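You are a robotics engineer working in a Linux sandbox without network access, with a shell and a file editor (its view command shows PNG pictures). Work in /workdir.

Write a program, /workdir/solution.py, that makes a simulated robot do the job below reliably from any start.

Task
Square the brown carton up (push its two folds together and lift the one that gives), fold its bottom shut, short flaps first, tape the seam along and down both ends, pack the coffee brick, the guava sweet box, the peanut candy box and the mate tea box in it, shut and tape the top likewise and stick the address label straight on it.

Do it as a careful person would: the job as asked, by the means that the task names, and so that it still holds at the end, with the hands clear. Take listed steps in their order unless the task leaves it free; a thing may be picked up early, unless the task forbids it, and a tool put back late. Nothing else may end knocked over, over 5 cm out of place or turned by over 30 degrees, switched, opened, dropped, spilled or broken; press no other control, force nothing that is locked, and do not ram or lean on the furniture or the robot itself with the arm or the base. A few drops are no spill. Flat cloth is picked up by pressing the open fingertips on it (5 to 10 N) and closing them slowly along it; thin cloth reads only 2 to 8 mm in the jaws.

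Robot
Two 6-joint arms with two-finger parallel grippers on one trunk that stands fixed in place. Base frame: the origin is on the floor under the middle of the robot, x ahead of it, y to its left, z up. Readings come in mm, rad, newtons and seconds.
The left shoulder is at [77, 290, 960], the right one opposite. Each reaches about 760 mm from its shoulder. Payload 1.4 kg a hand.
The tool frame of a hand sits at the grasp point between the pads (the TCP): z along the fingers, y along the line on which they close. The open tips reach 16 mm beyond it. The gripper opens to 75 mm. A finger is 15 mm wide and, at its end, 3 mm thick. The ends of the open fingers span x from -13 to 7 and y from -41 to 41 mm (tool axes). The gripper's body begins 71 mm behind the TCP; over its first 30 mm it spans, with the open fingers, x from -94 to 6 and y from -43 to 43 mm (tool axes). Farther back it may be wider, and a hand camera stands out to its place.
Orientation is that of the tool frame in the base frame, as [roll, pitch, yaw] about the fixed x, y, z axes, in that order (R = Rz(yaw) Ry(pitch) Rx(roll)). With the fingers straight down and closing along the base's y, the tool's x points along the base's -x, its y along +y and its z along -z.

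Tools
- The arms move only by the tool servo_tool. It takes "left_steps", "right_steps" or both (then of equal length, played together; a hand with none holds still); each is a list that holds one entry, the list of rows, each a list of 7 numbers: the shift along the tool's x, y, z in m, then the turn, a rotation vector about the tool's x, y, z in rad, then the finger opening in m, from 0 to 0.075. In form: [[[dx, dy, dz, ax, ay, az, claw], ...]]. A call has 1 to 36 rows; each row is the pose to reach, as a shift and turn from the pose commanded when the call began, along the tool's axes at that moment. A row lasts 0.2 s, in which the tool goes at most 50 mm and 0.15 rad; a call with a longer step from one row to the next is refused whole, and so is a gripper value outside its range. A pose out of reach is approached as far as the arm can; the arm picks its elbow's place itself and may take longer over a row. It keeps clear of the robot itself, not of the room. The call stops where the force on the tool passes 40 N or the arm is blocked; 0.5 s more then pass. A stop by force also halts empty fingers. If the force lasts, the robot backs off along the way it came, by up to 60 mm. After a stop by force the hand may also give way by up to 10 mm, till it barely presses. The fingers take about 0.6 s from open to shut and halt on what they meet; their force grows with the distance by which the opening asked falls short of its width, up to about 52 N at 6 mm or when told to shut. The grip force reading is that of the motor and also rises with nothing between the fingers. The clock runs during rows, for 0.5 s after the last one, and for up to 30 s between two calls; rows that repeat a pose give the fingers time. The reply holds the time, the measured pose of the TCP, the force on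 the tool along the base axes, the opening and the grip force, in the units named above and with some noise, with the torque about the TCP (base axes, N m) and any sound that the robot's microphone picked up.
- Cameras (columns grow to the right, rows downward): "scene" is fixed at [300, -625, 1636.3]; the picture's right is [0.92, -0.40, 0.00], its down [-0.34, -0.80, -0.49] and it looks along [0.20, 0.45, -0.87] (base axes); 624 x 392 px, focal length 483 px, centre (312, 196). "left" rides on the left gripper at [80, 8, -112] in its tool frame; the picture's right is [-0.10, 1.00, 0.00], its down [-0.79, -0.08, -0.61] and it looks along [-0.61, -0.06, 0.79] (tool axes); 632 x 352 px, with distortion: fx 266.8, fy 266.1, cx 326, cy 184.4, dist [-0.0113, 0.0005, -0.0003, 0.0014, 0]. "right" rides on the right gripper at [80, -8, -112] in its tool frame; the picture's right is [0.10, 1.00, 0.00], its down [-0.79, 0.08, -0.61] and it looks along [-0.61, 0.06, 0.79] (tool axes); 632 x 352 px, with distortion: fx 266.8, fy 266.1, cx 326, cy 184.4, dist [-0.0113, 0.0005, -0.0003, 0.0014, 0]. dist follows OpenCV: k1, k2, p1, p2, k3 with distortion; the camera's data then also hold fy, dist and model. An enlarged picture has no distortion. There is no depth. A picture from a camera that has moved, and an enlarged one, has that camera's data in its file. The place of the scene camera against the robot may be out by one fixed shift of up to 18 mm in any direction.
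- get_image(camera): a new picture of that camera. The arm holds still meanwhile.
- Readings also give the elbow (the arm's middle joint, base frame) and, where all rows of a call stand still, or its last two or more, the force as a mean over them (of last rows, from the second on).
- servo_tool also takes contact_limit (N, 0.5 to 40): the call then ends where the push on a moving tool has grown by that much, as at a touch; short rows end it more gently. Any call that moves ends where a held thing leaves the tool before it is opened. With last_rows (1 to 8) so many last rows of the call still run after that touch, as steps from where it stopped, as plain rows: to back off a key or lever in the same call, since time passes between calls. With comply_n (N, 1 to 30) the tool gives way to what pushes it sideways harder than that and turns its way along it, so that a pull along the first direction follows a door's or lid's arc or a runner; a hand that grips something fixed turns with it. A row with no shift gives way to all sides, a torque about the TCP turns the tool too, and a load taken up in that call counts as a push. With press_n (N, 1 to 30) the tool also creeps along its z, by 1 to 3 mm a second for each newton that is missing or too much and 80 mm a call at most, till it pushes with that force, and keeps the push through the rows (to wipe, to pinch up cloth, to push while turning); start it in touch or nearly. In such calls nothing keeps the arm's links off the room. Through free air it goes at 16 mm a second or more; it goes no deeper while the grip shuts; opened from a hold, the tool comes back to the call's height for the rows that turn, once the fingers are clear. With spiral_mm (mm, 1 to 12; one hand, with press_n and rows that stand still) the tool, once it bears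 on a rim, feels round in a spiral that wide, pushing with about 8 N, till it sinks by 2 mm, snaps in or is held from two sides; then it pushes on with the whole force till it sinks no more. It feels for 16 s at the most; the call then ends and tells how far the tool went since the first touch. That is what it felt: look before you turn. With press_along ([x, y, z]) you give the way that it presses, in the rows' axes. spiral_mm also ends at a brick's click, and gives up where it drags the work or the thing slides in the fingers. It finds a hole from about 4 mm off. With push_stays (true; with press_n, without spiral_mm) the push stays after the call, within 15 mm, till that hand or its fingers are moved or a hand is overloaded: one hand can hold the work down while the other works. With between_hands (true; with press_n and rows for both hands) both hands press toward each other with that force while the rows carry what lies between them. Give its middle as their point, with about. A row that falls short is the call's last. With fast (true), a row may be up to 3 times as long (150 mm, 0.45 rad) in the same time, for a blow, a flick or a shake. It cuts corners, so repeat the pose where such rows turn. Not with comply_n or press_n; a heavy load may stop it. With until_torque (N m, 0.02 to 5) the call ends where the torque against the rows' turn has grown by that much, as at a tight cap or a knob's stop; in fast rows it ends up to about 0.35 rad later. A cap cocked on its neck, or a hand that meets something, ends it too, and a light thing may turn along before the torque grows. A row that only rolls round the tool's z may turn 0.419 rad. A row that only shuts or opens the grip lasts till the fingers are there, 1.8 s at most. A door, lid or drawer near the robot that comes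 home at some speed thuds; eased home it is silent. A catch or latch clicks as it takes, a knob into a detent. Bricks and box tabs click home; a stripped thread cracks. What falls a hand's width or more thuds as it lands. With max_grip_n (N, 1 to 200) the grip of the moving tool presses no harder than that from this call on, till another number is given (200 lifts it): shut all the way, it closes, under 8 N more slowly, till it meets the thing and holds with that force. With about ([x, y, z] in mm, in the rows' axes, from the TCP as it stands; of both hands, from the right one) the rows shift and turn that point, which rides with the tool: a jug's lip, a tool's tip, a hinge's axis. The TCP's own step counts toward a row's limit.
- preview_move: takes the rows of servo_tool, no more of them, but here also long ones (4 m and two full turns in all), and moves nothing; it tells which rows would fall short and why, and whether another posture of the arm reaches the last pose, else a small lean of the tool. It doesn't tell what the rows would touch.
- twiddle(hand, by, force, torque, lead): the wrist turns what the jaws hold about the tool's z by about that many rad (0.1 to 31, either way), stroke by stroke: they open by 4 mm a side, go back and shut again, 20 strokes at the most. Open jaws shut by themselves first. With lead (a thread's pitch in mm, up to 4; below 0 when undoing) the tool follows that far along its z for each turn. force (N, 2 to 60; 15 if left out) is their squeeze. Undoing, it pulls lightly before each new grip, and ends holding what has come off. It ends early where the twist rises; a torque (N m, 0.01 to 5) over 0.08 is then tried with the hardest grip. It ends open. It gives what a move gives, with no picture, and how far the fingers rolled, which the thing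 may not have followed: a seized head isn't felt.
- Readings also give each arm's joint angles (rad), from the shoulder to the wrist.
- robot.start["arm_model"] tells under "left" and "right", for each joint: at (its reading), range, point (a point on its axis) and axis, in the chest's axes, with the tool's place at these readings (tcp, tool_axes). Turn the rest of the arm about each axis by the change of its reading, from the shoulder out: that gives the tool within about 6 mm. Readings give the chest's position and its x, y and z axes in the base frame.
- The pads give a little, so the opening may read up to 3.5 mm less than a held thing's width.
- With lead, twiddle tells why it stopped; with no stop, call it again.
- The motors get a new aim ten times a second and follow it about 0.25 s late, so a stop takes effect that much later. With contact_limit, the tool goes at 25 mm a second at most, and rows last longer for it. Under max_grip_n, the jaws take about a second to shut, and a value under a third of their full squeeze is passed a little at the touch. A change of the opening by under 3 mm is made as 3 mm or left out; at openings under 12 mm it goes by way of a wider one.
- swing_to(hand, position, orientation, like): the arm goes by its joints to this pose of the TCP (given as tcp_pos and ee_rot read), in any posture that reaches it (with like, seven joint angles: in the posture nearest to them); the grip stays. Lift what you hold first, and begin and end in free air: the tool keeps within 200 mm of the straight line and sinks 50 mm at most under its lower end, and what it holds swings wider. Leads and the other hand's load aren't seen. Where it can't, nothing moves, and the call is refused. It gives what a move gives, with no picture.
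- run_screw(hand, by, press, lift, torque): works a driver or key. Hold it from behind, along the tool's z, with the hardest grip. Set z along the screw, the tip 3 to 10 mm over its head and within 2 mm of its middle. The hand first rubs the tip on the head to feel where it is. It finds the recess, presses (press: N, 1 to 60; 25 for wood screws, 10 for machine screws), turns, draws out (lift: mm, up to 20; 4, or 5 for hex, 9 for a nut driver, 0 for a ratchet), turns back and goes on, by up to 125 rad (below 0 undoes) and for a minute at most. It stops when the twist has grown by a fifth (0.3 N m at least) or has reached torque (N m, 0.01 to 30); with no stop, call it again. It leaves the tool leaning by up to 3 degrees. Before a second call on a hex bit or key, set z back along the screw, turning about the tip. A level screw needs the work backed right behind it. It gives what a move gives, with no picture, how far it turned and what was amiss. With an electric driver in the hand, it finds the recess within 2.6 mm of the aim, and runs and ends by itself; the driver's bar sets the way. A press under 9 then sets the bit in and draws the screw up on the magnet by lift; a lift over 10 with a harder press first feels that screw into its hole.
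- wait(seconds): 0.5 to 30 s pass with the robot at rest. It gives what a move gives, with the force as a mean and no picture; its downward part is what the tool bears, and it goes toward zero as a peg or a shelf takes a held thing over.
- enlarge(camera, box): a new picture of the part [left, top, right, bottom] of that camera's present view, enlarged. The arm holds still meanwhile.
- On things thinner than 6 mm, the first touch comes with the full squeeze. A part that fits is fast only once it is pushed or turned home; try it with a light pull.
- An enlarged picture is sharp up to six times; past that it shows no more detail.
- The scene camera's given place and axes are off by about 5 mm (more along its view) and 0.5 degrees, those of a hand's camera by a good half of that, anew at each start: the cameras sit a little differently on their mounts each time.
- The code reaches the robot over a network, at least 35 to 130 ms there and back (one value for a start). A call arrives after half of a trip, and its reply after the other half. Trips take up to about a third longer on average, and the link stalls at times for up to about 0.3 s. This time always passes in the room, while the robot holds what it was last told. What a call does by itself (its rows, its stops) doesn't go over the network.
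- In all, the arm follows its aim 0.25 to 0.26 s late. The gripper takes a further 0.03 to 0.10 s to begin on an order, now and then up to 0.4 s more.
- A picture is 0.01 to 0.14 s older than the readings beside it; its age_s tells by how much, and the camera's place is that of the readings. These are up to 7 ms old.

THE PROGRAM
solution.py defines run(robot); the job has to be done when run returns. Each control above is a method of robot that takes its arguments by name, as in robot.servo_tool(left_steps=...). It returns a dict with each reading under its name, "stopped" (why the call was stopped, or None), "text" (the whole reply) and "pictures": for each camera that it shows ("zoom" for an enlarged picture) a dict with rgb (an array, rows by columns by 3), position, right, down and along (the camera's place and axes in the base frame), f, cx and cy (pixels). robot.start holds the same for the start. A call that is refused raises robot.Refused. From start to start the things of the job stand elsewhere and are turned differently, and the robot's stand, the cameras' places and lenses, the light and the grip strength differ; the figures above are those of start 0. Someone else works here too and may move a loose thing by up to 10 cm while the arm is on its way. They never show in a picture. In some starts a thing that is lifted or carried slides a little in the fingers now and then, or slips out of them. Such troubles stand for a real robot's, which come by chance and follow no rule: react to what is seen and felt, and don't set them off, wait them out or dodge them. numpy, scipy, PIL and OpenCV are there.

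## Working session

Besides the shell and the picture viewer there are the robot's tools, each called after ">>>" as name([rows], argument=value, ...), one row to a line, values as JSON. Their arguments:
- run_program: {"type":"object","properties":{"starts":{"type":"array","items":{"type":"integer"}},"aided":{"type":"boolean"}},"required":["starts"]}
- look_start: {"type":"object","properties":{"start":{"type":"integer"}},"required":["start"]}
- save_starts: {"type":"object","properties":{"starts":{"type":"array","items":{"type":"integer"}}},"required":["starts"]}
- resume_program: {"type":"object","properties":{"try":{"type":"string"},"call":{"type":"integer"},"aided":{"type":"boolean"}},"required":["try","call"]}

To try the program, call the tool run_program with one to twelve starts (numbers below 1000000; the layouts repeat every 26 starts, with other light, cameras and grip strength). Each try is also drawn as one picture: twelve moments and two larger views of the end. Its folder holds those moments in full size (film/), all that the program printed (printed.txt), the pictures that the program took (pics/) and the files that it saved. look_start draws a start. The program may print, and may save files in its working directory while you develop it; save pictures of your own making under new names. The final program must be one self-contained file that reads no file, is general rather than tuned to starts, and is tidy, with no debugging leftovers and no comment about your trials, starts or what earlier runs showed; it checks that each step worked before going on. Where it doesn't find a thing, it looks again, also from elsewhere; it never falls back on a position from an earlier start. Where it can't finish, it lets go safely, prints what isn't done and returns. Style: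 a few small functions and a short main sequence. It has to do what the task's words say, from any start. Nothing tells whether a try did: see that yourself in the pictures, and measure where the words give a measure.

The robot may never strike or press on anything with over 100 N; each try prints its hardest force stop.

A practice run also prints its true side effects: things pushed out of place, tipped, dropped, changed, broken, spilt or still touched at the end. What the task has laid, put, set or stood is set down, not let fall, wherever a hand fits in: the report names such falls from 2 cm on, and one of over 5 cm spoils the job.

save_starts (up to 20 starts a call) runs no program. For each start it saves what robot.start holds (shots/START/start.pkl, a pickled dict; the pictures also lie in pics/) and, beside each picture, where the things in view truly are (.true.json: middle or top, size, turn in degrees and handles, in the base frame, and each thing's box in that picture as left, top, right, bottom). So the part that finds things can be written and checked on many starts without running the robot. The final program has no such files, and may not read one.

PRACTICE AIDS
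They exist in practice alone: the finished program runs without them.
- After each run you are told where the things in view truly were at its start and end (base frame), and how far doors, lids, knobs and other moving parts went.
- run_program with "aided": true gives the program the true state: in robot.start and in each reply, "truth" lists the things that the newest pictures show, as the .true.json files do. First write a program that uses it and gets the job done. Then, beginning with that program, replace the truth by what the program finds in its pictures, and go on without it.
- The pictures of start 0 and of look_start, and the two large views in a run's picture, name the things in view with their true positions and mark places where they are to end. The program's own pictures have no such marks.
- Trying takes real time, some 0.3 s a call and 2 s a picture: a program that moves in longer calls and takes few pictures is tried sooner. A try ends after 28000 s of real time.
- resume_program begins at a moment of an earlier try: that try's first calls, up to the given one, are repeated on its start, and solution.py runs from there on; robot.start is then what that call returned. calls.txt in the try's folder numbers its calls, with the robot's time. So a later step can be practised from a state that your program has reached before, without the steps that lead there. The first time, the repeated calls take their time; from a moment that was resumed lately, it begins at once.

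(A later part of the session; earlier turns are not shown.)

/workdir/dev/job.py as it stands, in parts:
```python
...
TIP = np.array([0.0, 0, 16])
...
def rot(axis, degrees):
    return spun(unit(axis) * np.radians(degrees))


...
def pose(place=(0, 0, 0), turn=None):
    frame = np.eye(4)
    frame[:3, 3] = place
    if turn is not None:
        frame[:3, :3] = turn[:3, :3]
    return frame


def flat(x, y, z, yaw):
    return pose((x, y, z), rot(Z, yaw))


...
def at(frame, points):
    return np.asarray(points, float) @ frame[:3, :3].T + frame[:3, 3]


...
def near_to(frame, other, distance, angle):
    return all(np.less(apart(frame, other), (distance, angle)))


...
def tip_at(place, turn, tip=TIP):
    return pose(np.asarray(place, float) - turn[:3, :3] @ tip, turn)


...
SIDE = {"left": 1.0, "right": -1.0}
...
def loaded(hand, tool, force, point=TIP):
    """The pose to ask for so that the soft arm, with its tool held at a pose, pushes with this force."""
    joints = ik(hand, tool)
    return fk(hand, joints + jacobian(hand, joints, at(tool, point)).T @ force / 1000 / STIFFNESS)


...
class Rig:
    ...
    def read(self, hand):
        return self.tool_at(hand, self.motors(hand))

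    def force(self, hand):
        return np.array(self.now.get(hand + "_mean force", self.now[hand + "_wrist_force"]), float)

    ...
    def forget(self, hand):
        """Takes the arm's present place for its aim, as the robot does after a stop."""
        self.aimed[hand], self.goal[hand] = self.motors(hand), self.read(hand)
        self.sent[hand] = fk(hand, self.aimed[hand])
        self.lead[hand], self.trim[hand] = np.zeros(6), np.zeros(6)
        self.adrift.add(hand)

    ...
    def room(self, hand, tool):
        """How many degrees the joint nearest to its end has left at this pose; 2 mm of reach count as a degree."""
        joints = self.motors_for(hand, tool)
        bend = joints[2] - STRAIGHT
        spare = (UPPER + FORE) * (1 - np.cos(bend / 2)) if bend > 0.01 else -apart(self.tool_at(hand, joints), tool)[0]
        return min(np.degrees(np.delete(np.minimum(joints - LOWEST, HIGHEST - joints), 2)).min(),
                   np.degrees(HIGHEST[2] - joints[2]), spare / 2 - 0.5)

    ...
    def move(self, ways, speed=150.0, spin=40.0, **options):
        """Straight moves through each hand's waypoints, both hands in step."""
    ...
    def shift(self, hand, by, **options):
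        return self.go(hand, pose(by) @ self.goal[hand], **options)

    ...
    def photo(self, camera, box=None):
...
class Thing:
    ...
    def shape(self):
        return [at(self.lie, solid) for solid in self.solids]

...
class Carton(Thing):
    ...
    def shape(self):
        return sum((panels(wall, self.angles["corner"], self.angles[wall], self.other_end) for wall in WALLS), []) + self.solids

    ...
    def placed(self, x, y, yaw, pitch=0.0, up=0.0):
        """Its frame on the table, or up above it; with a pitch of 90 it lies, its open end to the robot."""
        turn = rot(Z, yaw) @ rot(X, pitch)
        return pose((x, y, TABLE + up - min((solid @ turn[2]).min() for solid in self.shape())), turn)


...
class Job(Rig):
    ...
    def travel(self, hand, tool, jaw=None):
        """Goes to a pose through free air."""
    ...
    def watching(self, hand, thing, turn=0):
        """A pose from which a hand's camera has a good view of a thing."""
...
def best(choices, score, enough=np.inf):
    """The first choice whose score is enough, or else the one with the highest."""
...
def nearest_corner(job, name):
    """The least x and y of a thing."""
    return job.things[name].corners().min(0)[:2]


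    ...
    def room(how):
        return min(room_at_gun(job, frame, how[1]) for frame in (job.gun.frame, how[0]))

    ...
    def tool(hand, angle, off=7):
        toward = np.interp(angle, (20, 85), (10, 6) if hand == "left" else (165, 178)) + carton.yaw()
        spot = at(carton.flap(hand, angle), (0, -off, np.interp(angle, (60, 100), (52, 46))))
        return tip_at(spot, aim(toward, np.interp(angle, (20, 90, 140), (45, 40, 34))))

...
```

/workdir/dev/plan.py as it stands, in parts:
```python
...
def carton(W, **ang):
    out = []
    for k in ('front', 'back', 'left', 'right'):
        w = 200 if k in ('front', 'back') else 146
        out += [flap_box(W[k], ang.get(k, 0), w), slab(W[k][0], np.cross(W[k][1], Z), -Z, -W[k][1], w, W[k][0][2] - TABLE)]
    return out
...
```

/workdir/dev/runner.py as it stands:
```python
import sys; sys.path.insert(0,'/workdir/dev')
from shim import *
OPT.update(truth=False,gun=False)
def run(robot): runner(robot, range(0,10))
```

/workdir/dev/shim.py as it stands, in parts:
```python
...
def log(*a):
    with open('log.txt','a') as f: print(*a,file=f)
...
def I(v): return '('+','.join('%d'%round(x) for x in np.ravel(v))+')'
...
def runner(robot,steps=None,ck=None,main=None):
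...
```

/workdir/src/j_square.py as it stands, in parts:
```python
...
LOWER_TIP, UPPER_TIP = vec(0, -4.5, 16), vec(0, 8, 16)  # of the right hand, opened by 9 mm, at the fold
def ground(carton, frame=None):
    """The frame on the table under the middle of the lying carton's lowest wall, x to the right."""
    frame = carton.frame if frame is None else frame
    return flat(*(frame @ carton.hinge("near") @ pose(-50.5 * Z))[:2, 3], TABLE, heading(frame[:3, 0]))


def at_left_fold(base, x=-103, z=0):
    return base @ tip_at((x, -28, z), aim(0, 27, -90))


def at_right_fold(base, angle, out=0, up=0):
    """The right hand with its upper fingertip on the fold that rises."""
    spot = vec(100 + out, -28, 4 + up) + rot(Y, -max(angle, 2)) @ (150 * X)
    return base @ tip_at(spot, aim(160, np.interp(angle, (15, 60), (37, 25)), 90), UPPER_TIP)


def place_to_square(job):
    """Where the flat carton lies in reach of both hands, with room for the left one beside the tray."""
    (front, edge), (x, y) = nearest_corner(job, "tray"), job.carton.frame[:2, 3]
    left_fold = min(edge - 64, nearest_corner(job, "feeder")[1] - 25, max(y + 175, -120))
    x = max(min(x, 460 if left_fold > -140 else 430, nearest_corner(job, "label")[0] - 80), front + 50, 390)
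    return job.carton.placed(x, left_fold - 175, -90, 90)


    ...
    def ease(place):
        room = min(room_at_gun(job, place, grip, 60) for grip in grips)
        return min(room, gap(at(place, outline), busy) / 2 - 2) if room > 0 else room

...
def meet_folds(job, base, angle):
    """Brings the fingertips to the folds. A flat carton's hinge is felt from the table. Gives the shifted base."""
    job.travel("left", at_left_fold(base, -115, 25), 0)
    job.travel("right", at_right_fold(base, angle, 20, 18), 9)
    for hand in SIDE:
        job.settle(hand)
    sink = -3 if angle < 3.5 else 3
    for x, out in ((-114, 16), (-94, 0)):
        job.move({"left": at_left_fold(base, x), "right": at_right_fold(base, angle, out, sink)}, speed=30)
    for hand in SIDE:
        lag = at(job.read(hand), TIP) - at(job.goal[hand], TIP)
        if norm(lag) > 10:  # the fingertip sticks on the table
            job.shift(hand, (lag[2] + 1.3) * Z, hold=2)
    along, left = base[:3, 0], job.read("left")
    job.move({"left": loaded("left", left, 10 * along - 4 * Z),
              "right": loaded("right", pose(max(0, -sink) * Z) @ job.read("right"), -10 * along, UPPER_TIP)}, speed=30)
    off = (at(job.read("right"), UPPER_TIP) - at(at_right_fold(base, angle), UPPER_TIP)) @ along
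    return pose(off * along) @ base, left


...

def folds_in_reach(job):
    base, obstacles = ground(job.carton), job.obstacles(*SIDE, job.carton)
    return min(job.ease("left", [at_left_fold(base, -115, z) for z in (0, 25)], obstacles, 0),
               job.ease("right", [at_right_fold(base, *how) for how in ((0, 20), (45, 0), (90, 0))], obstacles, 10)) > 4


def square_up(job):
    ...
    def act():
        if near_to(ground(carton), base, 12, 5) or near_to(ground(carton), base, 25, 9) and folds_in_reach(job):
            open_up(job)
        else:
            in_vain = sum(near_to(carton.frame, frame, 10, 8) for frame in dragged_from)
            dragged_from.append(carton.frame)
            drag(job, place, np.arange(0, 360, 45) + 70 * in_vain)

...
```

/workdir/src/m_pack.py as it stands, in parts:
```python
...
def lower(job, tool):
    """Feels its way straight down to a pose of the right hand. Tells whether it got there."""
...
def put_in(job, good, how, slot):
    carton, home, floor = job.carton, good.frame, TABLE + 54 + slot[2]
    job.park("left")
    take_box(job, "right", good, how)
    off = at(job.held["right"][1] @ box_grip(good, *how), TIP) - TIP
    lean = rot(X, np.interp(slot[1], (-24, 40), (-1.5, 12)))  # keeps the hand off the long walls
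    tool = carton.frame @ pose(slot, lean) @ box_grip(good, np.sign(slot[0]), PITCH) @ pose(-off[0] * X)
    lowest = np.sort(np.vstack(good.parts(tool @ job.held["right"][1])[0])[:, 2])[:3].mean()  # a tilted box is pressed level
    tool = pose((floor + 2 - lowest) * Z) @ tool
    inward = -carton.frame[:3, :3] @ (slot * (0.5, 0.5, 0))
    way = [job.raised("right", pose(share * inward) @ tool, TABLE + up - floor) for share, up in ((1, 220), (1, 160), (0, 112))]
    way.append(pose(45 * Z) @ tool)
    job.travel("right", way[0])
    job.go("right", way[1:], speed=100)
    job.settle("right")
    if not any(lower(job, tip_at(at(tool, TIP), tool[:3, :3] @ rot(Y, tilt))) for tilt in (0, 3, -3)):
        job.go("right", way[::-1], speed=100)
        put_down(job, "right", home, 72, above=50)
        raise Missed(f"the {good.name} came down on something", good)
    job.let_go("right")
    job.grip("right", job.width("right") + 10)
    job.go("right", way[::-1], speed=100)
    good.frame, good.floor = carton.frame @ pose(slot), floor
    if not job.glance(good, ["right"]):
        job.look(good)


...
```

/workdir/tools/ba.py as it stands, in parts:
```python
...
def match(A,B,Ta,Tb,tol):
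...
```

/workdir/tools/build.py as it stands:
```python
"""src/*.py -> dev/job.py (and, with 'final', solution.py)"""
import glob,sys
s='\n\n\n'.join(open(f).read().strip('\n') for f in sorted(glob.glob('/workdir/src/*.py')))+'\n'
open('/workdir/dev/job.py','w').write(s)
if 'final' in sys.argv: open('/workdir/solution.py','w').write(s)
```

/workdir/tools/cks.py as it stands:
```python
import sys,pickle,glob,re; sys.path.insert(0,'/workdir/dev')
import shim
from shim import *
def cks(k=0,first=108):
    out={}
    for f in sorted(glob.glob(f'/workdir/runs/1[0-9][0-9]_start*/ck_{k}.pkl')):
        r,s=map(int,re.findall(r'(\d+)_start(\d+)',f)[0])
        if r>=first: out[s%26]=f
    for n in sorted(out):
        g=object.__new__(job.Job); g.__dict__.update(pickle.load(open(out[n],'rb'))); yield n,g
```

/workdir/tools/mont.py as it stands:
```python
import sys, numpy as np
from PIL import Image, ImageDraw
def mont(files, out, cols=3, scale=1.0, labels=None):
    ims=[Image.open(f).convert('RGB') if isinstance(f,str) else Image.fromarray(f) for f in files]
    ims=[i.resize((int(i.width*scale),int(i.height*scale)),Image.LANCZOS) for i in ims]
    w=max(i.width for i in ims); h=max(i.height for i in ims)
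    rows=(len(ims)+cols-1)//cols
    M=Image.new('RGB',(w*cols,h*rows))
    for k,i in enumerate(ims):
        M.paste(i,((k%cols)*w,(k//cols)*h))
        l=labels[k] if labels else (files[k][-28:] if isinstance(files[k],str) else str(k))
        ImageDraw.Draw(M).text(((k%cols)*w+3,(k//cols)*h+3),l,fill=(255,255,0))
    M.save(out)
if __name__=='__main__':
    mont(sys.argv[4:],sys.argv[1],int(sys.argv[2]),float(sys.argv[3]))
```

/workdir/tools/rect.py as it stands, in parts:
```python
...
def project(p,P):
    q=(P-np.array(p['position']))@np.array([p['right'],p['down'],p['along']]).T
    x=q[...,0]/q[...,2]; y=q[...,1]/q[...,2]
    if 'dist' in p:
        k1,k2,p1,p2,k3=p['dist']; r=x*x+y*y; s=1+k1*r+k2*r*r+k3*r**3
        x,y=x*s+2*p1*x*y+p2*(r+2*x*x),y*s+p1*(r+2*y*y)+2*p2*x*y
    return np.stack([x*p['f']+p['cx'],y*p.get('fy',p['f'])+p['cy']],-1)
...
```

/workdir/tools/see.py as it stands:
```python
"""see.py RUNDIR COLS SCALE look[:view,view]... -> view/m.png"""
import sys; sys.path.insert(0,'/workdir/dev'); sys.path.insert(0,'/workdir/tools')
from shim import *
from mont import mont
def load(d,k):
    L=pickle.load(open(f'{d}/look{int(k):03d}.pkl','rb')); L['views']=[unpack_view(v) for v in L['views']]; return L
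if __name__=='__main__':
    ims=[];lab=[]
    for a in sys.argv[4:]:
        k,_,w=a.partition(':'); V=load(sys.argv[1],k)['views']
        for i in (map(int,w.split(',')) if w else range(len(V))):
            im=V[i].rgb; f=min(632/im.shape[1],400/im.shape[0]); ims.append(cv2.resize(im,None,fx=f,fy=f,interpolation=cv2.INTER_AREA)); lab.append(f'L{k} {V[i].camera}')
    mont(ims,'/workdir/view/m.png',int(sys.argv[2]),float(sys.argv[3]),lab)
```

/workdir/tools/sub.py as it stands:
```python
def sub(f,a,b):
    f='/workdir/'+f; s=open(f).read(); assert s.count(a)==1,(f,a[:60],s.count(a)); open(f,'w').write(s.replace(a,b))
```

```bash
cd /workdir && sed -n '1445p' dev/job.py | cut -c1-150; grep -E "^(109|11[0-6]) " runs/125_start133/trace.txt | cut -c1-220; grep -E "^(38[2-9]|39[01]|42[5-9]|43[0-3]) " runs/125_start137/trace.txt | cut -c1-200; grep -E "pack" runs/125_start137/log.txt | cut -c1-170 | head -40
```

```text
    job.go("left", [job.raised("left", pose(-12 * along) @ left, 60), job.raised("left", pose(-40 * along) @ left, 110)])
109 t210 open_up:1435 |l (448,-47,740) e(3,15,-3) F(5,6,11) w0 |r (429,-271,887) e(1,0,0) F(1,-3,6) w10  
110 t211 open_up:1435 |l (448,-47,740) e(3,14,-2) F(5,8,9) w0 |r (430,-250,889) e(0,-2,1) F(2,-6,7) w10   *carton (467,-227,748) y-93 t91 n1 r-0 f0 l0 c2
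111 t212 open_up:1442 |l (443,-65,749) e(-1,11,-6) F(-4,7,0) w0 |r (426,-264,889) e(-5,-3,-1) F(-2,-3,0) w10   *carton (462,-246,751) y-93 t93 n1 r-0 f0 l0 c2
112 t214 open_up:1444 |r (425,-268,886) e(-3,10,8) F(0,0,11) w10  
113 t215 open_up:1445 |l (442,-59,777) e(-2,-37,-81) F(-3,2,1) w0   *carton (461,-247,746) y-93 t90 n1 r-0 f0 l-0 c2
115 t218 <genexpr>:1099 |l (442,-47,966) e(0,-2,3) F(0,1,-2) w0  
116 t223 park:1109 |l (196,489,932) e(-4,-1,2) F(1,2,0) w75  
382 t884 take_box:1874 |r (343,101,815) e(2,1,0) F(0,0,-3) w45   *peanut (349,101,775) y-177 t0
383 t887 <genexpr>:1099 |r (331,102,1005) e(3,5,3) F(0,0,-2) w45   *peanut (336,104,965) y-176 t0
384 t890 put_in:1985 |r (407,-221,988) e(-4,-1,-2) F(1,0,-2) w45   *peanut (409,-220,949) y97 t0
385 t893 put_in:1986 |r (398,-241,821) e(-2,1,0) F(0,0,0) w45   *peanut (399,-240,782) y91 t0
386 t895 lower:1969 |r (399,-241,805) e(-1,0,28) F(-1,2,3) w46   *peanut (400,-240,766) y92 t0
388 t898 lower:1969 |r (400,-244,803) e(0,-3,26) F(1,3,2) w45   *peanut (401,-245,765) y90 t0
390 t901 lower:1969 |r (400,-241,804) e(0,0,28) F(0,0,2) w45   *peanut (401,-240,767) y91 t0
425 t978 <genexpr>:1099 |r (333,101,1006) e(2,3,3) F(1,0,-1) w45   *peanut (338,102,967) y-177 t0
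426 t982 put_in:1985 |r (405,-218,989) e(-4,-1,0) F(2,1,0) w45   *peanut (407,-218,950) y98 t0
427 t984 put_in:1986 |r (396,-239,820) e(-1,0,-1) F(0,0,-1) w45   *peanut (397,-239,782) y92 t0
428 t986 lower:1969 |r (398,-240,802) e(1,-1,26) F(0,-1,-2) w45   *peanut (400,-242,764) y92 t0
430 t990 lower:1969 |r (397,-242,798) e(0,-3,22) F(1,1,0) w45   *peanut (399,-246,762) y92 t0
432 t992 lower:1969 |r (397,-239,799) e(-1,0,23) F(0,1,-1) w45   *peanut (398,-242,763) y92 t0
  # 307 pack_next>put_in:1993 the right forearm leant on something, up to 8 N
  # 308 pack_next>put_in:1994 the right forearm leant on something, up to 5 N
[310 t=731] L19 pack_next>put_in:1996 guava (460,-252,747) y-88 t0 e(-1,-1,0) q41
[314 t=742] L20 pack>pack_next:2014 carton (421,-209,794) y-90 t0 n2 r0 f-2 l0 c90 e(-3,0,2) q38
[331 t=773] L22 pack_next>bring_near:1904 coffee (319,102,744) y-0 t0 e(-1,1,0) q25
[349 t=820] L24 pack_next>put_in:1996 coffee (461,-170,747) y-93 t0 e(-2,0,0) q34
[352 t=824] L25 pack>pack_next:2014 carton (423,-211,794) y-89 t0 n2 r0 f-2 l0 c90 e(-2,-1,2) q36
[371 t=859] L27 pack_next>bring_near:1904 peanut (355,99,744) y-3 t0 e(-1,0,0) q34
[406 t=933] L29 pack>recover:1195 peanut (357,102,744) y-1 t0 e(-1,1,0) q35
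[409 t=939] L30 pack carton (420,-208,794) y-88 t0 n0 r0 f-2 l0 c90 e(-2,1,2) q36
[412 t=943] L31 pack>review:2006 peanut (358,101,744) y-2 t0 e(0,0,0) q47
[412 t=943] L32 pack>review:2006 mate (323,14,744) y5 t0 e(0,-1,0) q42
[412 t=943] L33 pack>review:2006 tray (371,60,740) y3 t0 e(0,0,0) q44
[448 t=1024] L35 pack>recover:1195 peanut (359,103,744) y-2 t0 e(-1,1,0) q35
[451 t=1030] L36 pack carton (421,-208,794) y-88 t0 n-2 r0 f-2 l0 c90 e(-2,2,2) q36
[454 t=1034] L37 pack>review:2006 peanut (359,104,744) y-2 t0 e(-1,2,0) q48
[454 t=1034] L38 pack>review:2006 mate (324,16,744) y5 t0 e(0,1,0) q42
[454 t=1034] L39 pack>review:2006 tray (372,61,740) y3 t0 e(0,1,0) q44
[474 t=1082] L41 pack_next>put_in:1996 peanut (400,-250,747) y-88 t0 e(0,0,0) q41
[478 t=1092] L42 pack>pack_next:2014 carton (421,-207,794) y-87 t0 n-2 r0 f0 l2 c90 e(-1,1,2) q35
[494 t=1126] L44 pack_next>put_in:1996 mate (397,-165,747) y-90 t0 e(-2,0,0) q45
[497 t=1130] L45 pack>pack_next:2014 carton (421,-209,794) y-88 t0 n-2 r0 f0 l2 c90 e(0,0,2) q32
```

```bash
cd /workdir && grep -E "#.*passed its limit" runs/1[12][0-9]_start*/log.txt | sed -E 's/runs\///; s/\/log.txt://; s/stopped in row//; s/: the force on the tool passed its limit at//; s/\(the readings.*//' | tail -40; python3 tools/see.py runs/125_start137 2 0.8 30 && echo ok
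```

```text
120_start89  # 130 square_up>open_up:1446  16 (right hand) 54 N 
122_start104  # 507 pack_next>put_in:1973  9 (right hand) 45 N 
122_start108  # 427 pack_next>put_in:1973  9 (right hand) 45 N 
122_start112  # 448 pack_next>put_in:1973  9 (right hand) 46 N 
125_start133  # 113 square_up>open_up:1445  3 (left hand) 40 N 
125_start142  # 101 open_up>meet_folds:1414  3 (left hand) 41 N 
125_start142  # 145 open_up>meet_folds:1414  3 (left hand) 46 N 
125_start142  # 165 open_up>meet_folds:1407  2 (left hand) 41 N 
125_start142  # 172 square_up>open_up:1435  5 (left hand) 44 N 
ok
```

View /workdir/view/m.png

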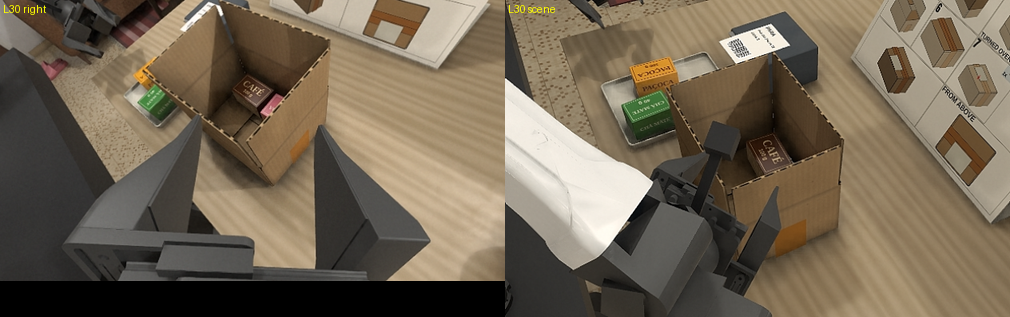

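```bash
cd /workdir && python3 - <<'E'
import sys; sys.path.insert(0,'tools')
from sub import sub
f='src/j_square.py'
sub(f,'''    for hand in SIDE:
        lag = at(job.read(hand), TIP)''','''    height = job.read("right")[2, 3] + max(0, -sink)
    for hand in SIDE:
        lag = at(job.read(hand), TIP)''')
sub(f,'''    along, left = base[:3, 0], job.read("left")
    job.move({"left": loaded("left", left, 10 * along - 4 * Z),
              "right": loaded("right", pose(max(0, -sink) * Z) @ job.read("right"), -10 * along, UPPER_TIP)}, speed=30)
''','''    along, left, right = base[:3, 0], job.read("left"), job.read("right")
    job.move({"left": loaded("left", left, 10 * along - 4 * Z),
              "right": loaded("right", pose((*right[:2, 3], height), right), -10 * along, UPPER_TIP)}, speed=30)
''')
sub(f,'''def place_to_square(job):''','''def fold_poses(base):
    return {"left": [at_left_fold(base, x, z) for x, z in ((-115, 25), (-115, 0), (-90, 0))],
            "right": [at_right_fold(base, *how) for how in ((0, 20), (45, 0), (90, 0))]}


def room_at_folds(job, base):
    return min(job.room(hand, tool) for hand, tools in fold_poses(base).items() for tool in tools)


def place_to_square(job):''')
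sub(f,'''    x = max(min(x, 460 if left_fold > -140 else 430, nearest_corner(job, "label")[0] - 80), front + 50, 390)
    return job.carton.placed(x, left_fold - 175, -90, 90)
''','''    x = min(x, 460 if left_fold > -140 else 430, nearest_corner(job, "label")[0] - 80)
    places = [job.carton.placed(max(x - nearer, front + 50, 390), left_fold - 175, -90, 90) for nearer in range(0, 61, 10)]
    return best(places, lambda place: min(room_at_folds(job, ground(job.carton, place) @ flat(0, 0, 0, off)) for off in (-4, 4)), 6)
''')
sub(f,'''def folds_in_reach(job):
    base, obstacles = ground(job.carton), job.obstacles(*SIDE, job.carton)
    return min(job.ease("left", [at_left_fold(base, -115, z) for z in (0, 25)], obstacles, 0),
               job.ease("right", [at_right_fold(base, *how) for how in ((0, 20), (45, 0), (90, 0))], obstacles, 10)) > 4
''','''def folds_in_reach(job, due):
    """Whether the flat carton lies near enough to its place for the hands to get at its folds."""
    base, obstacles = ground(job.carton), job.obstacles(*SIDE, job.carton)
    if near_to(base, due, 12, 5):
        return room_at_folds(job, base) > min(3, room_at_folds(job, due) - 5)
    return near_to(base, due, 25, 9) and all(job.ease(hand, tools, obstacles, 5) > 4 for hand, tools in fold_poses(base).items())
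''')
sub(f,'''        if near_to(ground(carton), base, 12, 5) or near_to(ground(carton), base, 25, 9) and folds_in_reach(job):''','''        if folds_in_reach(job, base):''')
E
python3 tools/build.py; cd tools && python3 - <<'E'
from cks import *
for n,g in cks():
    place=place_to_square(g); base=ground(g.carton,place)
    print(n,I(base[:2,3]),*['%.0f'%room_at_folds(g,base@flat(0,0,0,o)) for o in (-4,0,4)],end='; ')
E
cd ..; sed -n 113,135p dev/shim.py | cut -c1-220; ls runs/125_start137/ck*
```

```text
0 (440,-204) 19 18 8; 1 (426,-106) 41 39 34; 2 (426,-192) 26 25 18; 3 (460,-146) 15 22 28; 4 (441,-142) 31 31 26; 5 (390,-255) 17 14 7; 7 (390,-208) 29 26 20; 8 (390,-275) 11 8 -2; 9 (438,-229) 9 14 10; 10 (390,-182) 35 32 29; 11 (390,-244) 24 18 11; 12 (420,-220) 8 14 12; 13 (430,-168) 25 26 21; 14 (425,-256) 11 13 2; 15 (423,-167) 33 30 26; 16 (426,-220) 28 22 15; 17 (441,-82) 43 40 37; 18 (439,-222) 9 15 12; 19 (426,-168) 33 29 23; 20 (434,-200) 19 24 17; 21 (432,-220) 12 18 15; 22 (410,-265) 12 17 9; 23 (420,-249) 10 16 7; 24 (460,-154) 26 29 23; 25 (421,-209) 22 25 18;                 if 'right' in s.held and s.held['right'][0] is s.gun and s.gun.frame[2,3]>850: t+=s.roller(OPT.get('gun') and s.first_press())
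                with open('trace.txt','a') as f: print(t,heard,s.moved(),file=f)
    def moved(s):
        out=''
        for t in s.things.values():
            try: st=true_state(t,s.truth)
            except Exception: st=None
            if st is None: continue
            old=s.mem.get(t.name)
            if old is None or not near_to(old[0],st[0],4,3) or st[1] and max(abs(old[1][k]-v) for k,v in st[1].items())>5:
                s.mem[t.name]=st
                if old is not None: out+=' *'+tell(t,st)
        return out
    def first_press(s):
        f=sys._getframe()
        while f and f.f_code.co_name!='roll': f=f.f_back
        return f and f.f_locals['number']==0 and f.f_locals['more']==0
    def roller(s,box=None):
        t=f' roller {I(at(inv(seam(s.carton))@s.gun.frame,ROLLER))}'
        if box:
            V=s.scene_photos(s.gun); pickle.dump(dict(thing=s.gun,others=[s.carton],views=[pack_view(v) for v in V],truth=s.truth,true=None,where='roll'),open(f'gun{s.n:04d}.pkl','wb'))
            if s.truth['red tape gun']['n']<s.n: return t
            G_=s.truth['red tape gun']; st=true_state(s.carton,s.truth); L=inv(st[0]@flat(0,0,54,180))
runs/125_start137/ck_0.pkl
runs/125_start137/ck_1.pkl
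runs/125_start137/ck_2.pkl
runs/125_start137/ck_3.pkl
runs/125_start137/ck_4.pkl
runs/125_start137/ck_5.pkl
runs/125_start137/ck_6.pkl
runs/125_start137/ck_7.pkl
runs/125_start137/ck_8.pkl
runs/125_start137/ck_9.pkl
```

```bash
cd /workdir && cat > solution.py <<'E'
import sys; sys.path.insert(0,'/workdir/dev')
from shim import *
OPT.update(truth=False,gun=False)
def main(g):
    for h in SIDE: g.forget(h)
    g.jaw['right']=0; g.jaw['left']=75
    def snap(n):
        T=g.read('right'); v=g.photo('scene'); c=v.project(at(T,(0,0,-90))[None])[0] if hasattr(v,'project') else (312,196)
        v=g.photo('scene',[int(c[0]-75),int(c[1]-60),int(c[0]+75),int(c[1]+60)]); cv2.imwrite(f'z{n}.png',v.rgb[...,::-1])
        log(n,[(k,round(t['now'],1)) for k,t in g.truth.items() if 'top flap' in k], g.truth.get('brown carton',{}).get('centre'))
    snap(0)
    for i in range(7):
        g.shift('right',-5*Z,speed=25,hold=3)
        if g.force('right')[2]>14: break
    snap(1)
    g.shift('right',30*Z,speed=25)
    g.travel('left',g.watching('left',g.carton),75)
    cv2.imwrite('zl.png',g.photo('left').rgb[...,::-1])
def run(robot): runner(robot, ck='/workdir/runs/125_start137/ck_4.pkl', main=main)
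E
grep -n "    def " src/c_view.py
```

```text
6:    def __init__(self, picture, camera):
17:    def pixels(self, points):
21:    def rays(self, pixels):
25:    def hide(self, parts, margin=3, above=0):
```

```bash
cd /workdir && sed -n 17,20p src/c_view.py; sed -i "s/c=v.project(at(T,(0,0,-90))\[None\])\[0\] if hasattr(v,'project') else (312,196)/c=v.pixels(at(T,(0,0,-90))[None])[0]/" solution.py
```

```text
    def pixels(self, points):
        seen = at(inv(self.frame), points) @ self.lens.T
        return seen[..., :2] / np.maximum(seen[..., 2:], 1e-3)
```

>>> resume_program(try="125_start137", call=385, aided=true)

```text
start 137: the program ran to its end; ended at 908 s after 14 calls; force stops 0; side effects: wj peanut is still touched; picture: runs/126_start137/film.png
truly, at the start (base frame, mm): coffee brick middle [417.0, 106.0, 764.0], turned -175.0 degrees; brown carton inside top [335.0, -199.0, 818.0], turned -103.0 degrees; guava sweet box middle [317.0, 100.0, 761.0], turned 180.0 degrees; peanut candy box middle [422.0, 20.0, 763.0], turned -178.0 degrees; mate tea box middle [322.0, 14.0, 764.0], turned -174.0 degrees; address label middle [527.0, 51.0, 815.0], turned -86.0 degrees; brown carton back wall middle [344.0, -355.0, 751.0], turned to 178.0 degrees (shut 90.0, open 0.0); brown carton back top flap middle [431.0, -375.0, 751.0], turned to 0.0 degrees (shut 90.0, open 0.0); brown carton left wall middle [384.0, -185.0, 748.0], turned to 2.0 degrees (shut 90.0, open 0.0); brown carton right wall middle [339.0, -380.0, 744.0], turned to 2.0 degrees (shut 90.0, open 0.0); brown carton back bottom flap middle [258.0, -335.0, 751.0], turned to 0.0 degrees (shut 90.0, open 0.0); brown carton front top flap middle [465.0, -229.0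, 742.0], turned to 0.0 degrees (shut 90.0, open 0.0); brown carton left top flap middle [467.0, -204.0, 748.0], turned to 0.0 degrees (shut 90.0, open 0.0); brown carton right top flap middle [421.0, -399.0, 744.0], turned to -0.0 degrees (shut 90.0, open 0.0); brown carton front bottom flap middle [292.0, -189.0, 742.0], turned to 0.0 degrees (shut 90.0, open 0.0); brown carton left bottom flap middle [301.0, -166.0, 748.0], turned to 0.0 degrees (shut 90.0, open 0.0)
truly, at the end (base frame, mm): brown carton middle [499.0, -205.0, 792.0], turned -87.0 degrees; coffee brick middle [459.0, -168.0, 767.0], turned -91.0 degrees; guava sweet box middle [460.0, -249.0, 764.0], turned 95.0 degrees; peanut candy box middle [398.0, -240.0, 808.0], turned 91.0 degrees; mate tea box middle [322.0, 15.0, 764.0], turned -174.0 degrees; address label middle [527.0, 51.0, 815.0], turned -86.0 degrees; brown carton back top flap middle [344.0, -212.0, 881.0], turned to -1.5 degrees (shut 90.0, open 0.0); brown carton back wall middle [345.0, -212.0, 792.0], turned to 90.2 degrees (shut 90.0, open 0.0); brown carton right top flap middle [427.0, -310.0, 877.0], turned to 0.0 degrees (shut 90.0, open 0.0); brown carton right wall middle [426.0, -310.0, 792.0], turned to 89.8 degrees (shut 90.0, open 0.0); brown carton back bottom flap middle [383.0, -210.0, 742.0], turned to 90.2 degrees (shut 90.0, open 0.0); brown carton right bottom flap middle [425.0, -272.0, 746.0], turned to 89.9 degrees (shut 90.0, open 0.0); brown carton front top flap middle [500.0, -205.0, 881.0], turned to -1.6 degrees (shut 90.0, open 0.0); brown carton front bottom flap middle [460.0, -207.0, 742.0], turned to 90.2 degrees (shut 90.0, open 0.0); brown carton left top flap middle [417.0, -107.0, 877.0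], turned to 1.0 degrees (shut 90.0, open 0.0); brown carton left bottom flap middle [419.0, -145.0, 746.0], turned to 89.9 degrees (shut 90.0, open 0.0)
truly, parts that move: brown carton back wall turns from 90 (shut) to 0 (open) degrees: 178 at the start, 45 to 178 on the way, 90.2 at the end; brown carton back top flap turns from 90 (shut) to 0 (open) degrees: 0 at the start, -1.7 to 2 on the way, -1.5 at the end; brown carton left wall turns from 90 (shut) to 0 (open) degrees: 2 at the start, 2 to 135 on the way, 89.8 at the end; brown carton right wall turns from 90 (shut) to 0 (open) degrees: 2 at the start, 2 to 135 on the way, 89.8 at the end; brown carton back bottom flap turns from 90 (shut) to 0 (open) degrees: 0 at the start, -12 to 90.3 on the way, 90.2 at the end; brown carton front top flap turns from 90 (shut) to 0 (open) degrees: 0 at the start, -16.7 to 1.3 on the way, -1.6 at the end; brown carton left top flap turns from 90 (shut) to 0 (open) degrees: 0 at the start, 0 to 1.1 on the way, 1 at the end; brown carton right top flap turns from 90 (shut) to 0 (open) degrees: -0 at the start, -0 to -0 on the way, 0 at the end
```

```bash
cd /workdir && cat runs/126_start137/log.txt | cut -c1-250; cut -c1-150 runs/126_start137/trace.txt; python3 -c "
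import cv2,numpy as np
d='runs/126_start137/'
I=[cv2.imread(d+n+'.png') for n in ('z1','zl')]
I=[cv2.resize(i,None,fx=500/i.shape[0],fy=500/i.shape[0]) for i in I]
cv2.imwrite('view/m.png',np.hstack(I))"
```

```text
0 [('back top flap', -1.5), ('front top flap', -1.6), ('left top flap', 1.0), ('right top flap', 0.0)] [499.0, -205.0, 792.0]
1 [('back top flap', -1.5), ('front top flap', -1.6), ('left top flap', 1.0), ('right top flap', 0.0)] [499.0, -205.0, 792.0]
real 29 s, sim 908 s, 306 calls
296 t895  |r (399,-239,816) e(2,1,-1) F(0,0,0) w45   *peanut (400,-240,777) y91 t0 *guava (460,-248,747) y95 t0 *coffee (459,-167,747) y-91 t0
297 t896  |r (400,-240,810) e(2,1,-1) F(0,0,0) w45   *peanut (401,-240,771) y91 t0
298 t898  |r (399,-240,806) e(1,0,-1) F(0,0,1) w45   *peanut (400,-240,767) y91 t0
299 t899  |r (398,-241,804) e(1,-1,2) F(-1,2,10) w45  
300 t901  |r (398,-241,802) e(0,0,5) F(-2,5,15) w46  
303 t903  |r (397,-241,826) e(-1,0,-1) F(0,1,-3) w46   *peanut (398,-239,788) y92 t0
305 t908  |l (425,-61,990) e(1,-1,1) F(-3,0,0) w75  
```

View /workdir/view/m.png

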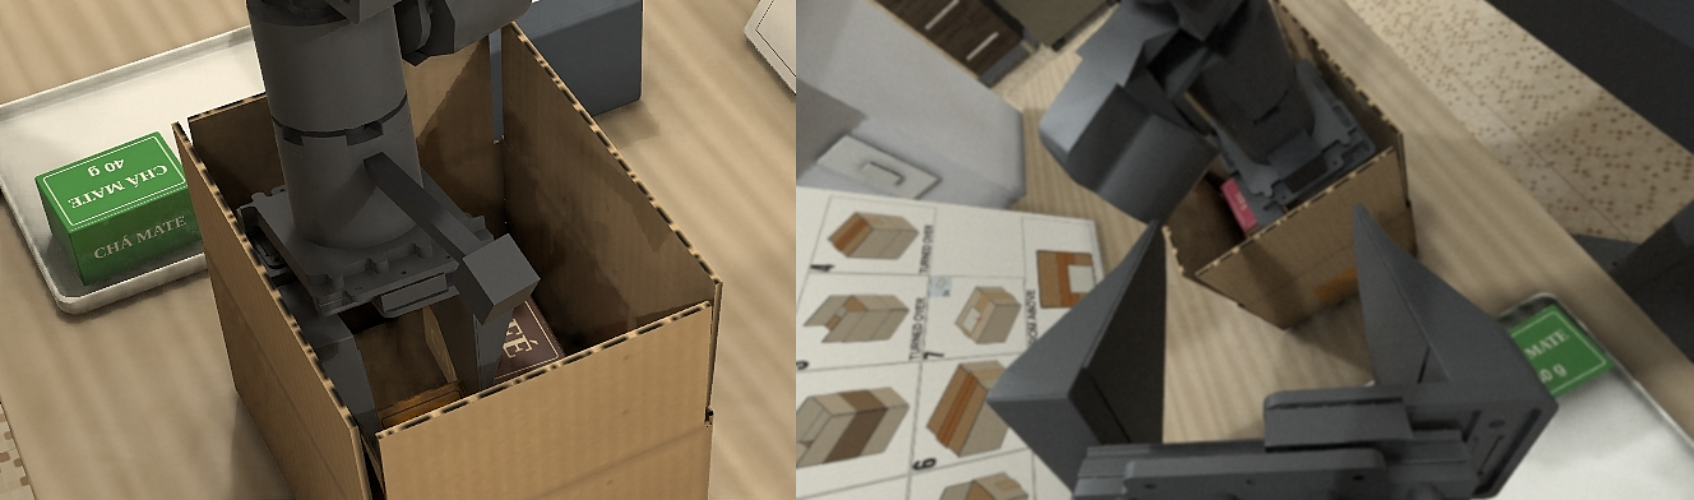

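```bash
cd /workdir && python3 - <<'E'
import glob,re
for f in sorted(glob.glob('runs/1[012][0-9]_start*/trace.txt')):
    L=open(f).read().split('\n')
    log=open(f.replace('trace','log')).read().split('\n')
    cart=[(int(m[1]),m[2]) for l in log if (m:=re.match(r'\[(\d+) .* carton (\(\S+\) y\S+)',l))]
    for i,l in enumerate(L):
        m=re.match(r'(\d+) t\d+ (put_in|lower):\d+ \|r \((\d+),(-?\d+),(\d+)\) e\(-?\d+,-?\d+,(\d+)\)',l)
        if m and int(m[6])>=11:
            c=[c for n,c in cart if n<int(m[1])]
            if not c: continue
            cx,cy=map(int,re.findall(r'-?\d+',c[-1])[:2])
            print(f[5:-10],m[1],'dx',int(m[3])-cx,'dy',int(m[4])-cy,'z',m[5],'above',m[6],c[-1])
E
```

```text
Traceback (most recent call last):
  File "<stdin>", line 4, in <module>
FileNotFoundError: [Errno 2] No such file or directory: 'runs/102_start75/log.txt'
```

```bash
cd /workdir && cat > tools/stops.py <<'E'
import glob,re,os,sys
for f in sorted(glob.glob('/workdir/runs/'+(sys.argv[1] if sys.argv[1:] else '1[012][0-9]')+'_start*/trace.txt')):
    if not os.path.exists(f.replace('trace','log')): continue
    L=open(f).read().split('\n')
    log=open(f.replace('trace','log')).read().split('\n')
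    cart=[(int(m[1]),m[2]) for l in log if (m:=re.match(r'\[(\d+) .* carton (\(\S+\) y\S+)',l))]
    for i,l in enumerate(L):
        m=re.match(r'(\d+) t\d+ (put_in|lower):\d+ \|r \((\d+),(-?\d+),(\d+)\) e\(-?\d+,-?\d+,(\d+)\)',l)
        if m and int(m[6])>=11:
            c=[c for n,c in cart if n<int(m[1])]
            if not c: continue
            cx,cy=map(int,re.findall(r'-?\d+',c[-1])[:2])
            print(f[14:-10],m[1],'dx',int(m[3])-cx,'dy',int(m[4])-cy,'z',m[5],'above',m[6],c[-1])
E
python3 tools/stops.py
```

```text
103_start58 561 dx 38 dy 33 z 800 above 36 (422,-218,794) y-89
103_start58 662 dx -22 dy -36 z 782 above 14 (425,-219,794) y-87
103_start58 696 dx -22 dy -35 z 783 above 16 (421,-216,794) y-86
103_start58 748 dx -20 dy -33 z 784 above 14 (420,-217,794) y-88
103_start58 781 dx -20 dy -34 z 784 above 17 (420,-217,794) y-87
120_start89 442 dx -27 dy 25 z 784 above 13 (424,-219,794) y-85
121_start103 418 dx -28 dy 24 z 785 above 17 (430,-210,794) y-87
121_start98 421 dx -28 dy 27 z 782 above 16 (423,-210,794) y-86
121_start99 365 dx 37 dy 33 z 793 above 30 (421,-213,794) y-88
122_start104 407 dx 42 dy 32 z 796 above 35 (416,-216,794) y-89
122_start104 507 dx -42 dy 25 z 856 above 40 (418,-219,794) y-85
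122_start106 477 dx -23 dy 30 z 803 above 34 (416,-217,794) y-86
122_start108 427 dx -40 dy 21 z 858 above 42 (419,-212,794) y-87
122_start112 448 dx -46 dy 21 z 857 above 41 (417,-238,794) y-85
125_start137 386 dx -24 dy -30 z 805 above 28 (423,-211,794) y-89
125_start137 388 dx -23 dy -33 z 803 above 26 (423,-211,794) y-89
125_start137 390 dx -23 dy -30 z 804 above 28 (423,-211,794) y-89
125_start137 428 dx -22 dy -32 z 802 above 26 (420,-208,794) y-88
125_start137 430 dx -23 dy -34 z 798 above 22 (420,-208,794) y-88
125_start137 432 dx -23 dy -31 z 799 above 23 (420,-208,794) y-88
125_start139 419 dx -24 dy 22 z 787 above 19 (415,-212,794) y-88
```

```bash
cd /workdir && python3 - <<'E'
import sys; sys.path.insert(0,'tools')
from sub import sub
f='src/m_pack.py'
sub(f,'''    if not any(lower(job, tip_at(at(tool, TIP), tool[:3, :3] @ rot(Y, tilt))) for tilt in (0, 3, -3)):
''','''    tilts = [(0, 0), (2.5, 3), (-2.5, -3), (-2.5, 3), (2.5, -3)]  # to get past a flap's edge on any side
    if not any(lower(job, tip_at(at(tool, TIP), tool[:3, :3] @ rot(X, x) @ rot(Y, y))) for x, y in tilts):
''')
E
python3 tools/build.py; cp dev/runner.py solution.py; grep -E "^(41[7-9]|42[0-3]) " runs/125_start139/trace.txt | cut -c1-150;  grep -E "^(46[7-9]|47[0-3]) " runs/125_start133/trace.txt | cut -c1-150; grep -B6 -A3 "didn't get hold" runs/125_start133/log.txt | cut -c1-170
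```

```text
417 t966 put_in:1986 |r (390,-188,815) e(0,3,2) F(-1,0,1) w50   *mate (392,-170,802) y-89 t0
418 t967 put_in:1987 |r (392,-189,813) e(1,2,0) F(0,0,-1) w50  
419 t970 lower:1969 |r (391,-190,787) e(0,1,19) F(3,1,3) w50   *mate (392,-171,773) y-88 t0
421 t973 lower:1969 |r (390,-188,771) e(-1,3,2) F(-1,-1,5) w50   *mate (392,-171,758) y-88 t0
422 t974 put_in:1993 |r (391,-192,767) e(1,-1,-2) F(0,0,1) w60   *carton (415,-218,792) y-88 t0 n-1 r0 f-4 l-0 c92 *mate (391,-168,747) y-89 t0
423 t977 put_in:1994 |r (405,-214,981) e(1,-2,0) F(-1,0,-1) w60  
467 t1042 put_in:1985 |r (418,-199,993) e(-2,2,2) F(-2,0,-2) w51   *mate (414,-190,967) y-85 t0
468 t1044 put_in:1986 |r (406,-178,824) e(-1,2,0) F(-1,0,0) w51   *mate (404,-170,798) y-85 t0
469 t1047 lower:1969 |r (407,-178,785) e(0,2,7) F(-3,0,0) w51   *mate (405,-170,759) y-85 t0
471 t1049 put_in:1993 |r (408,-178,785) e(1,0,0) F(0,-1,0) w61   *carton (431,-219,792) y-87 t0 n-2 r0 f-2 l0 c92 *mate (403,-173,747) y-85 t0
472 t1052 put_in:1994 |r (421,-199,993) e(0,2,2) F(1,0,-2) w61  
[312 t=692] L19 turn_over carton (412,-217,818) y-85 t90 n0 r0 f0 l0 c90 e(-1,2,0) q40
[327 t=733] L20 turn_over>set_upright:1646 carton (428,-211,794) y-87 t0 n0 r0 f0 l0 c90 e(0,2,2) q34
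CK 4 call 327
[331 t=747] L21 take_box>take:1217 coffee (399,192,744) y102 t0 e(-1,3,0) q32
[346 t=770] L22 pack_next>bring_near:1904 coffee (357,-37,744) y135 t0 e(-1,5,4) q32
[351 t=784] L23 take_box>take:1217 coffee (358,-38,744) y135 t0 e(0,4,4) q37
PRINT Once more, as the fingers didn't get hold of the coffee brick.
[361 t=809] L24 pack>recover:1195 coffee (418,-23,744) y132 t0 e(-3,3,4) q28
[364 t=813] L25 pack>recover:1195 coffee (417,-24,744) y134 t0 e(-4,2,4) q24
[367 t=818] L26 pack carton (430,-211,794) y-88 t0 n0 r0 f0 l2 c90 e(-2,5,2) q36
```

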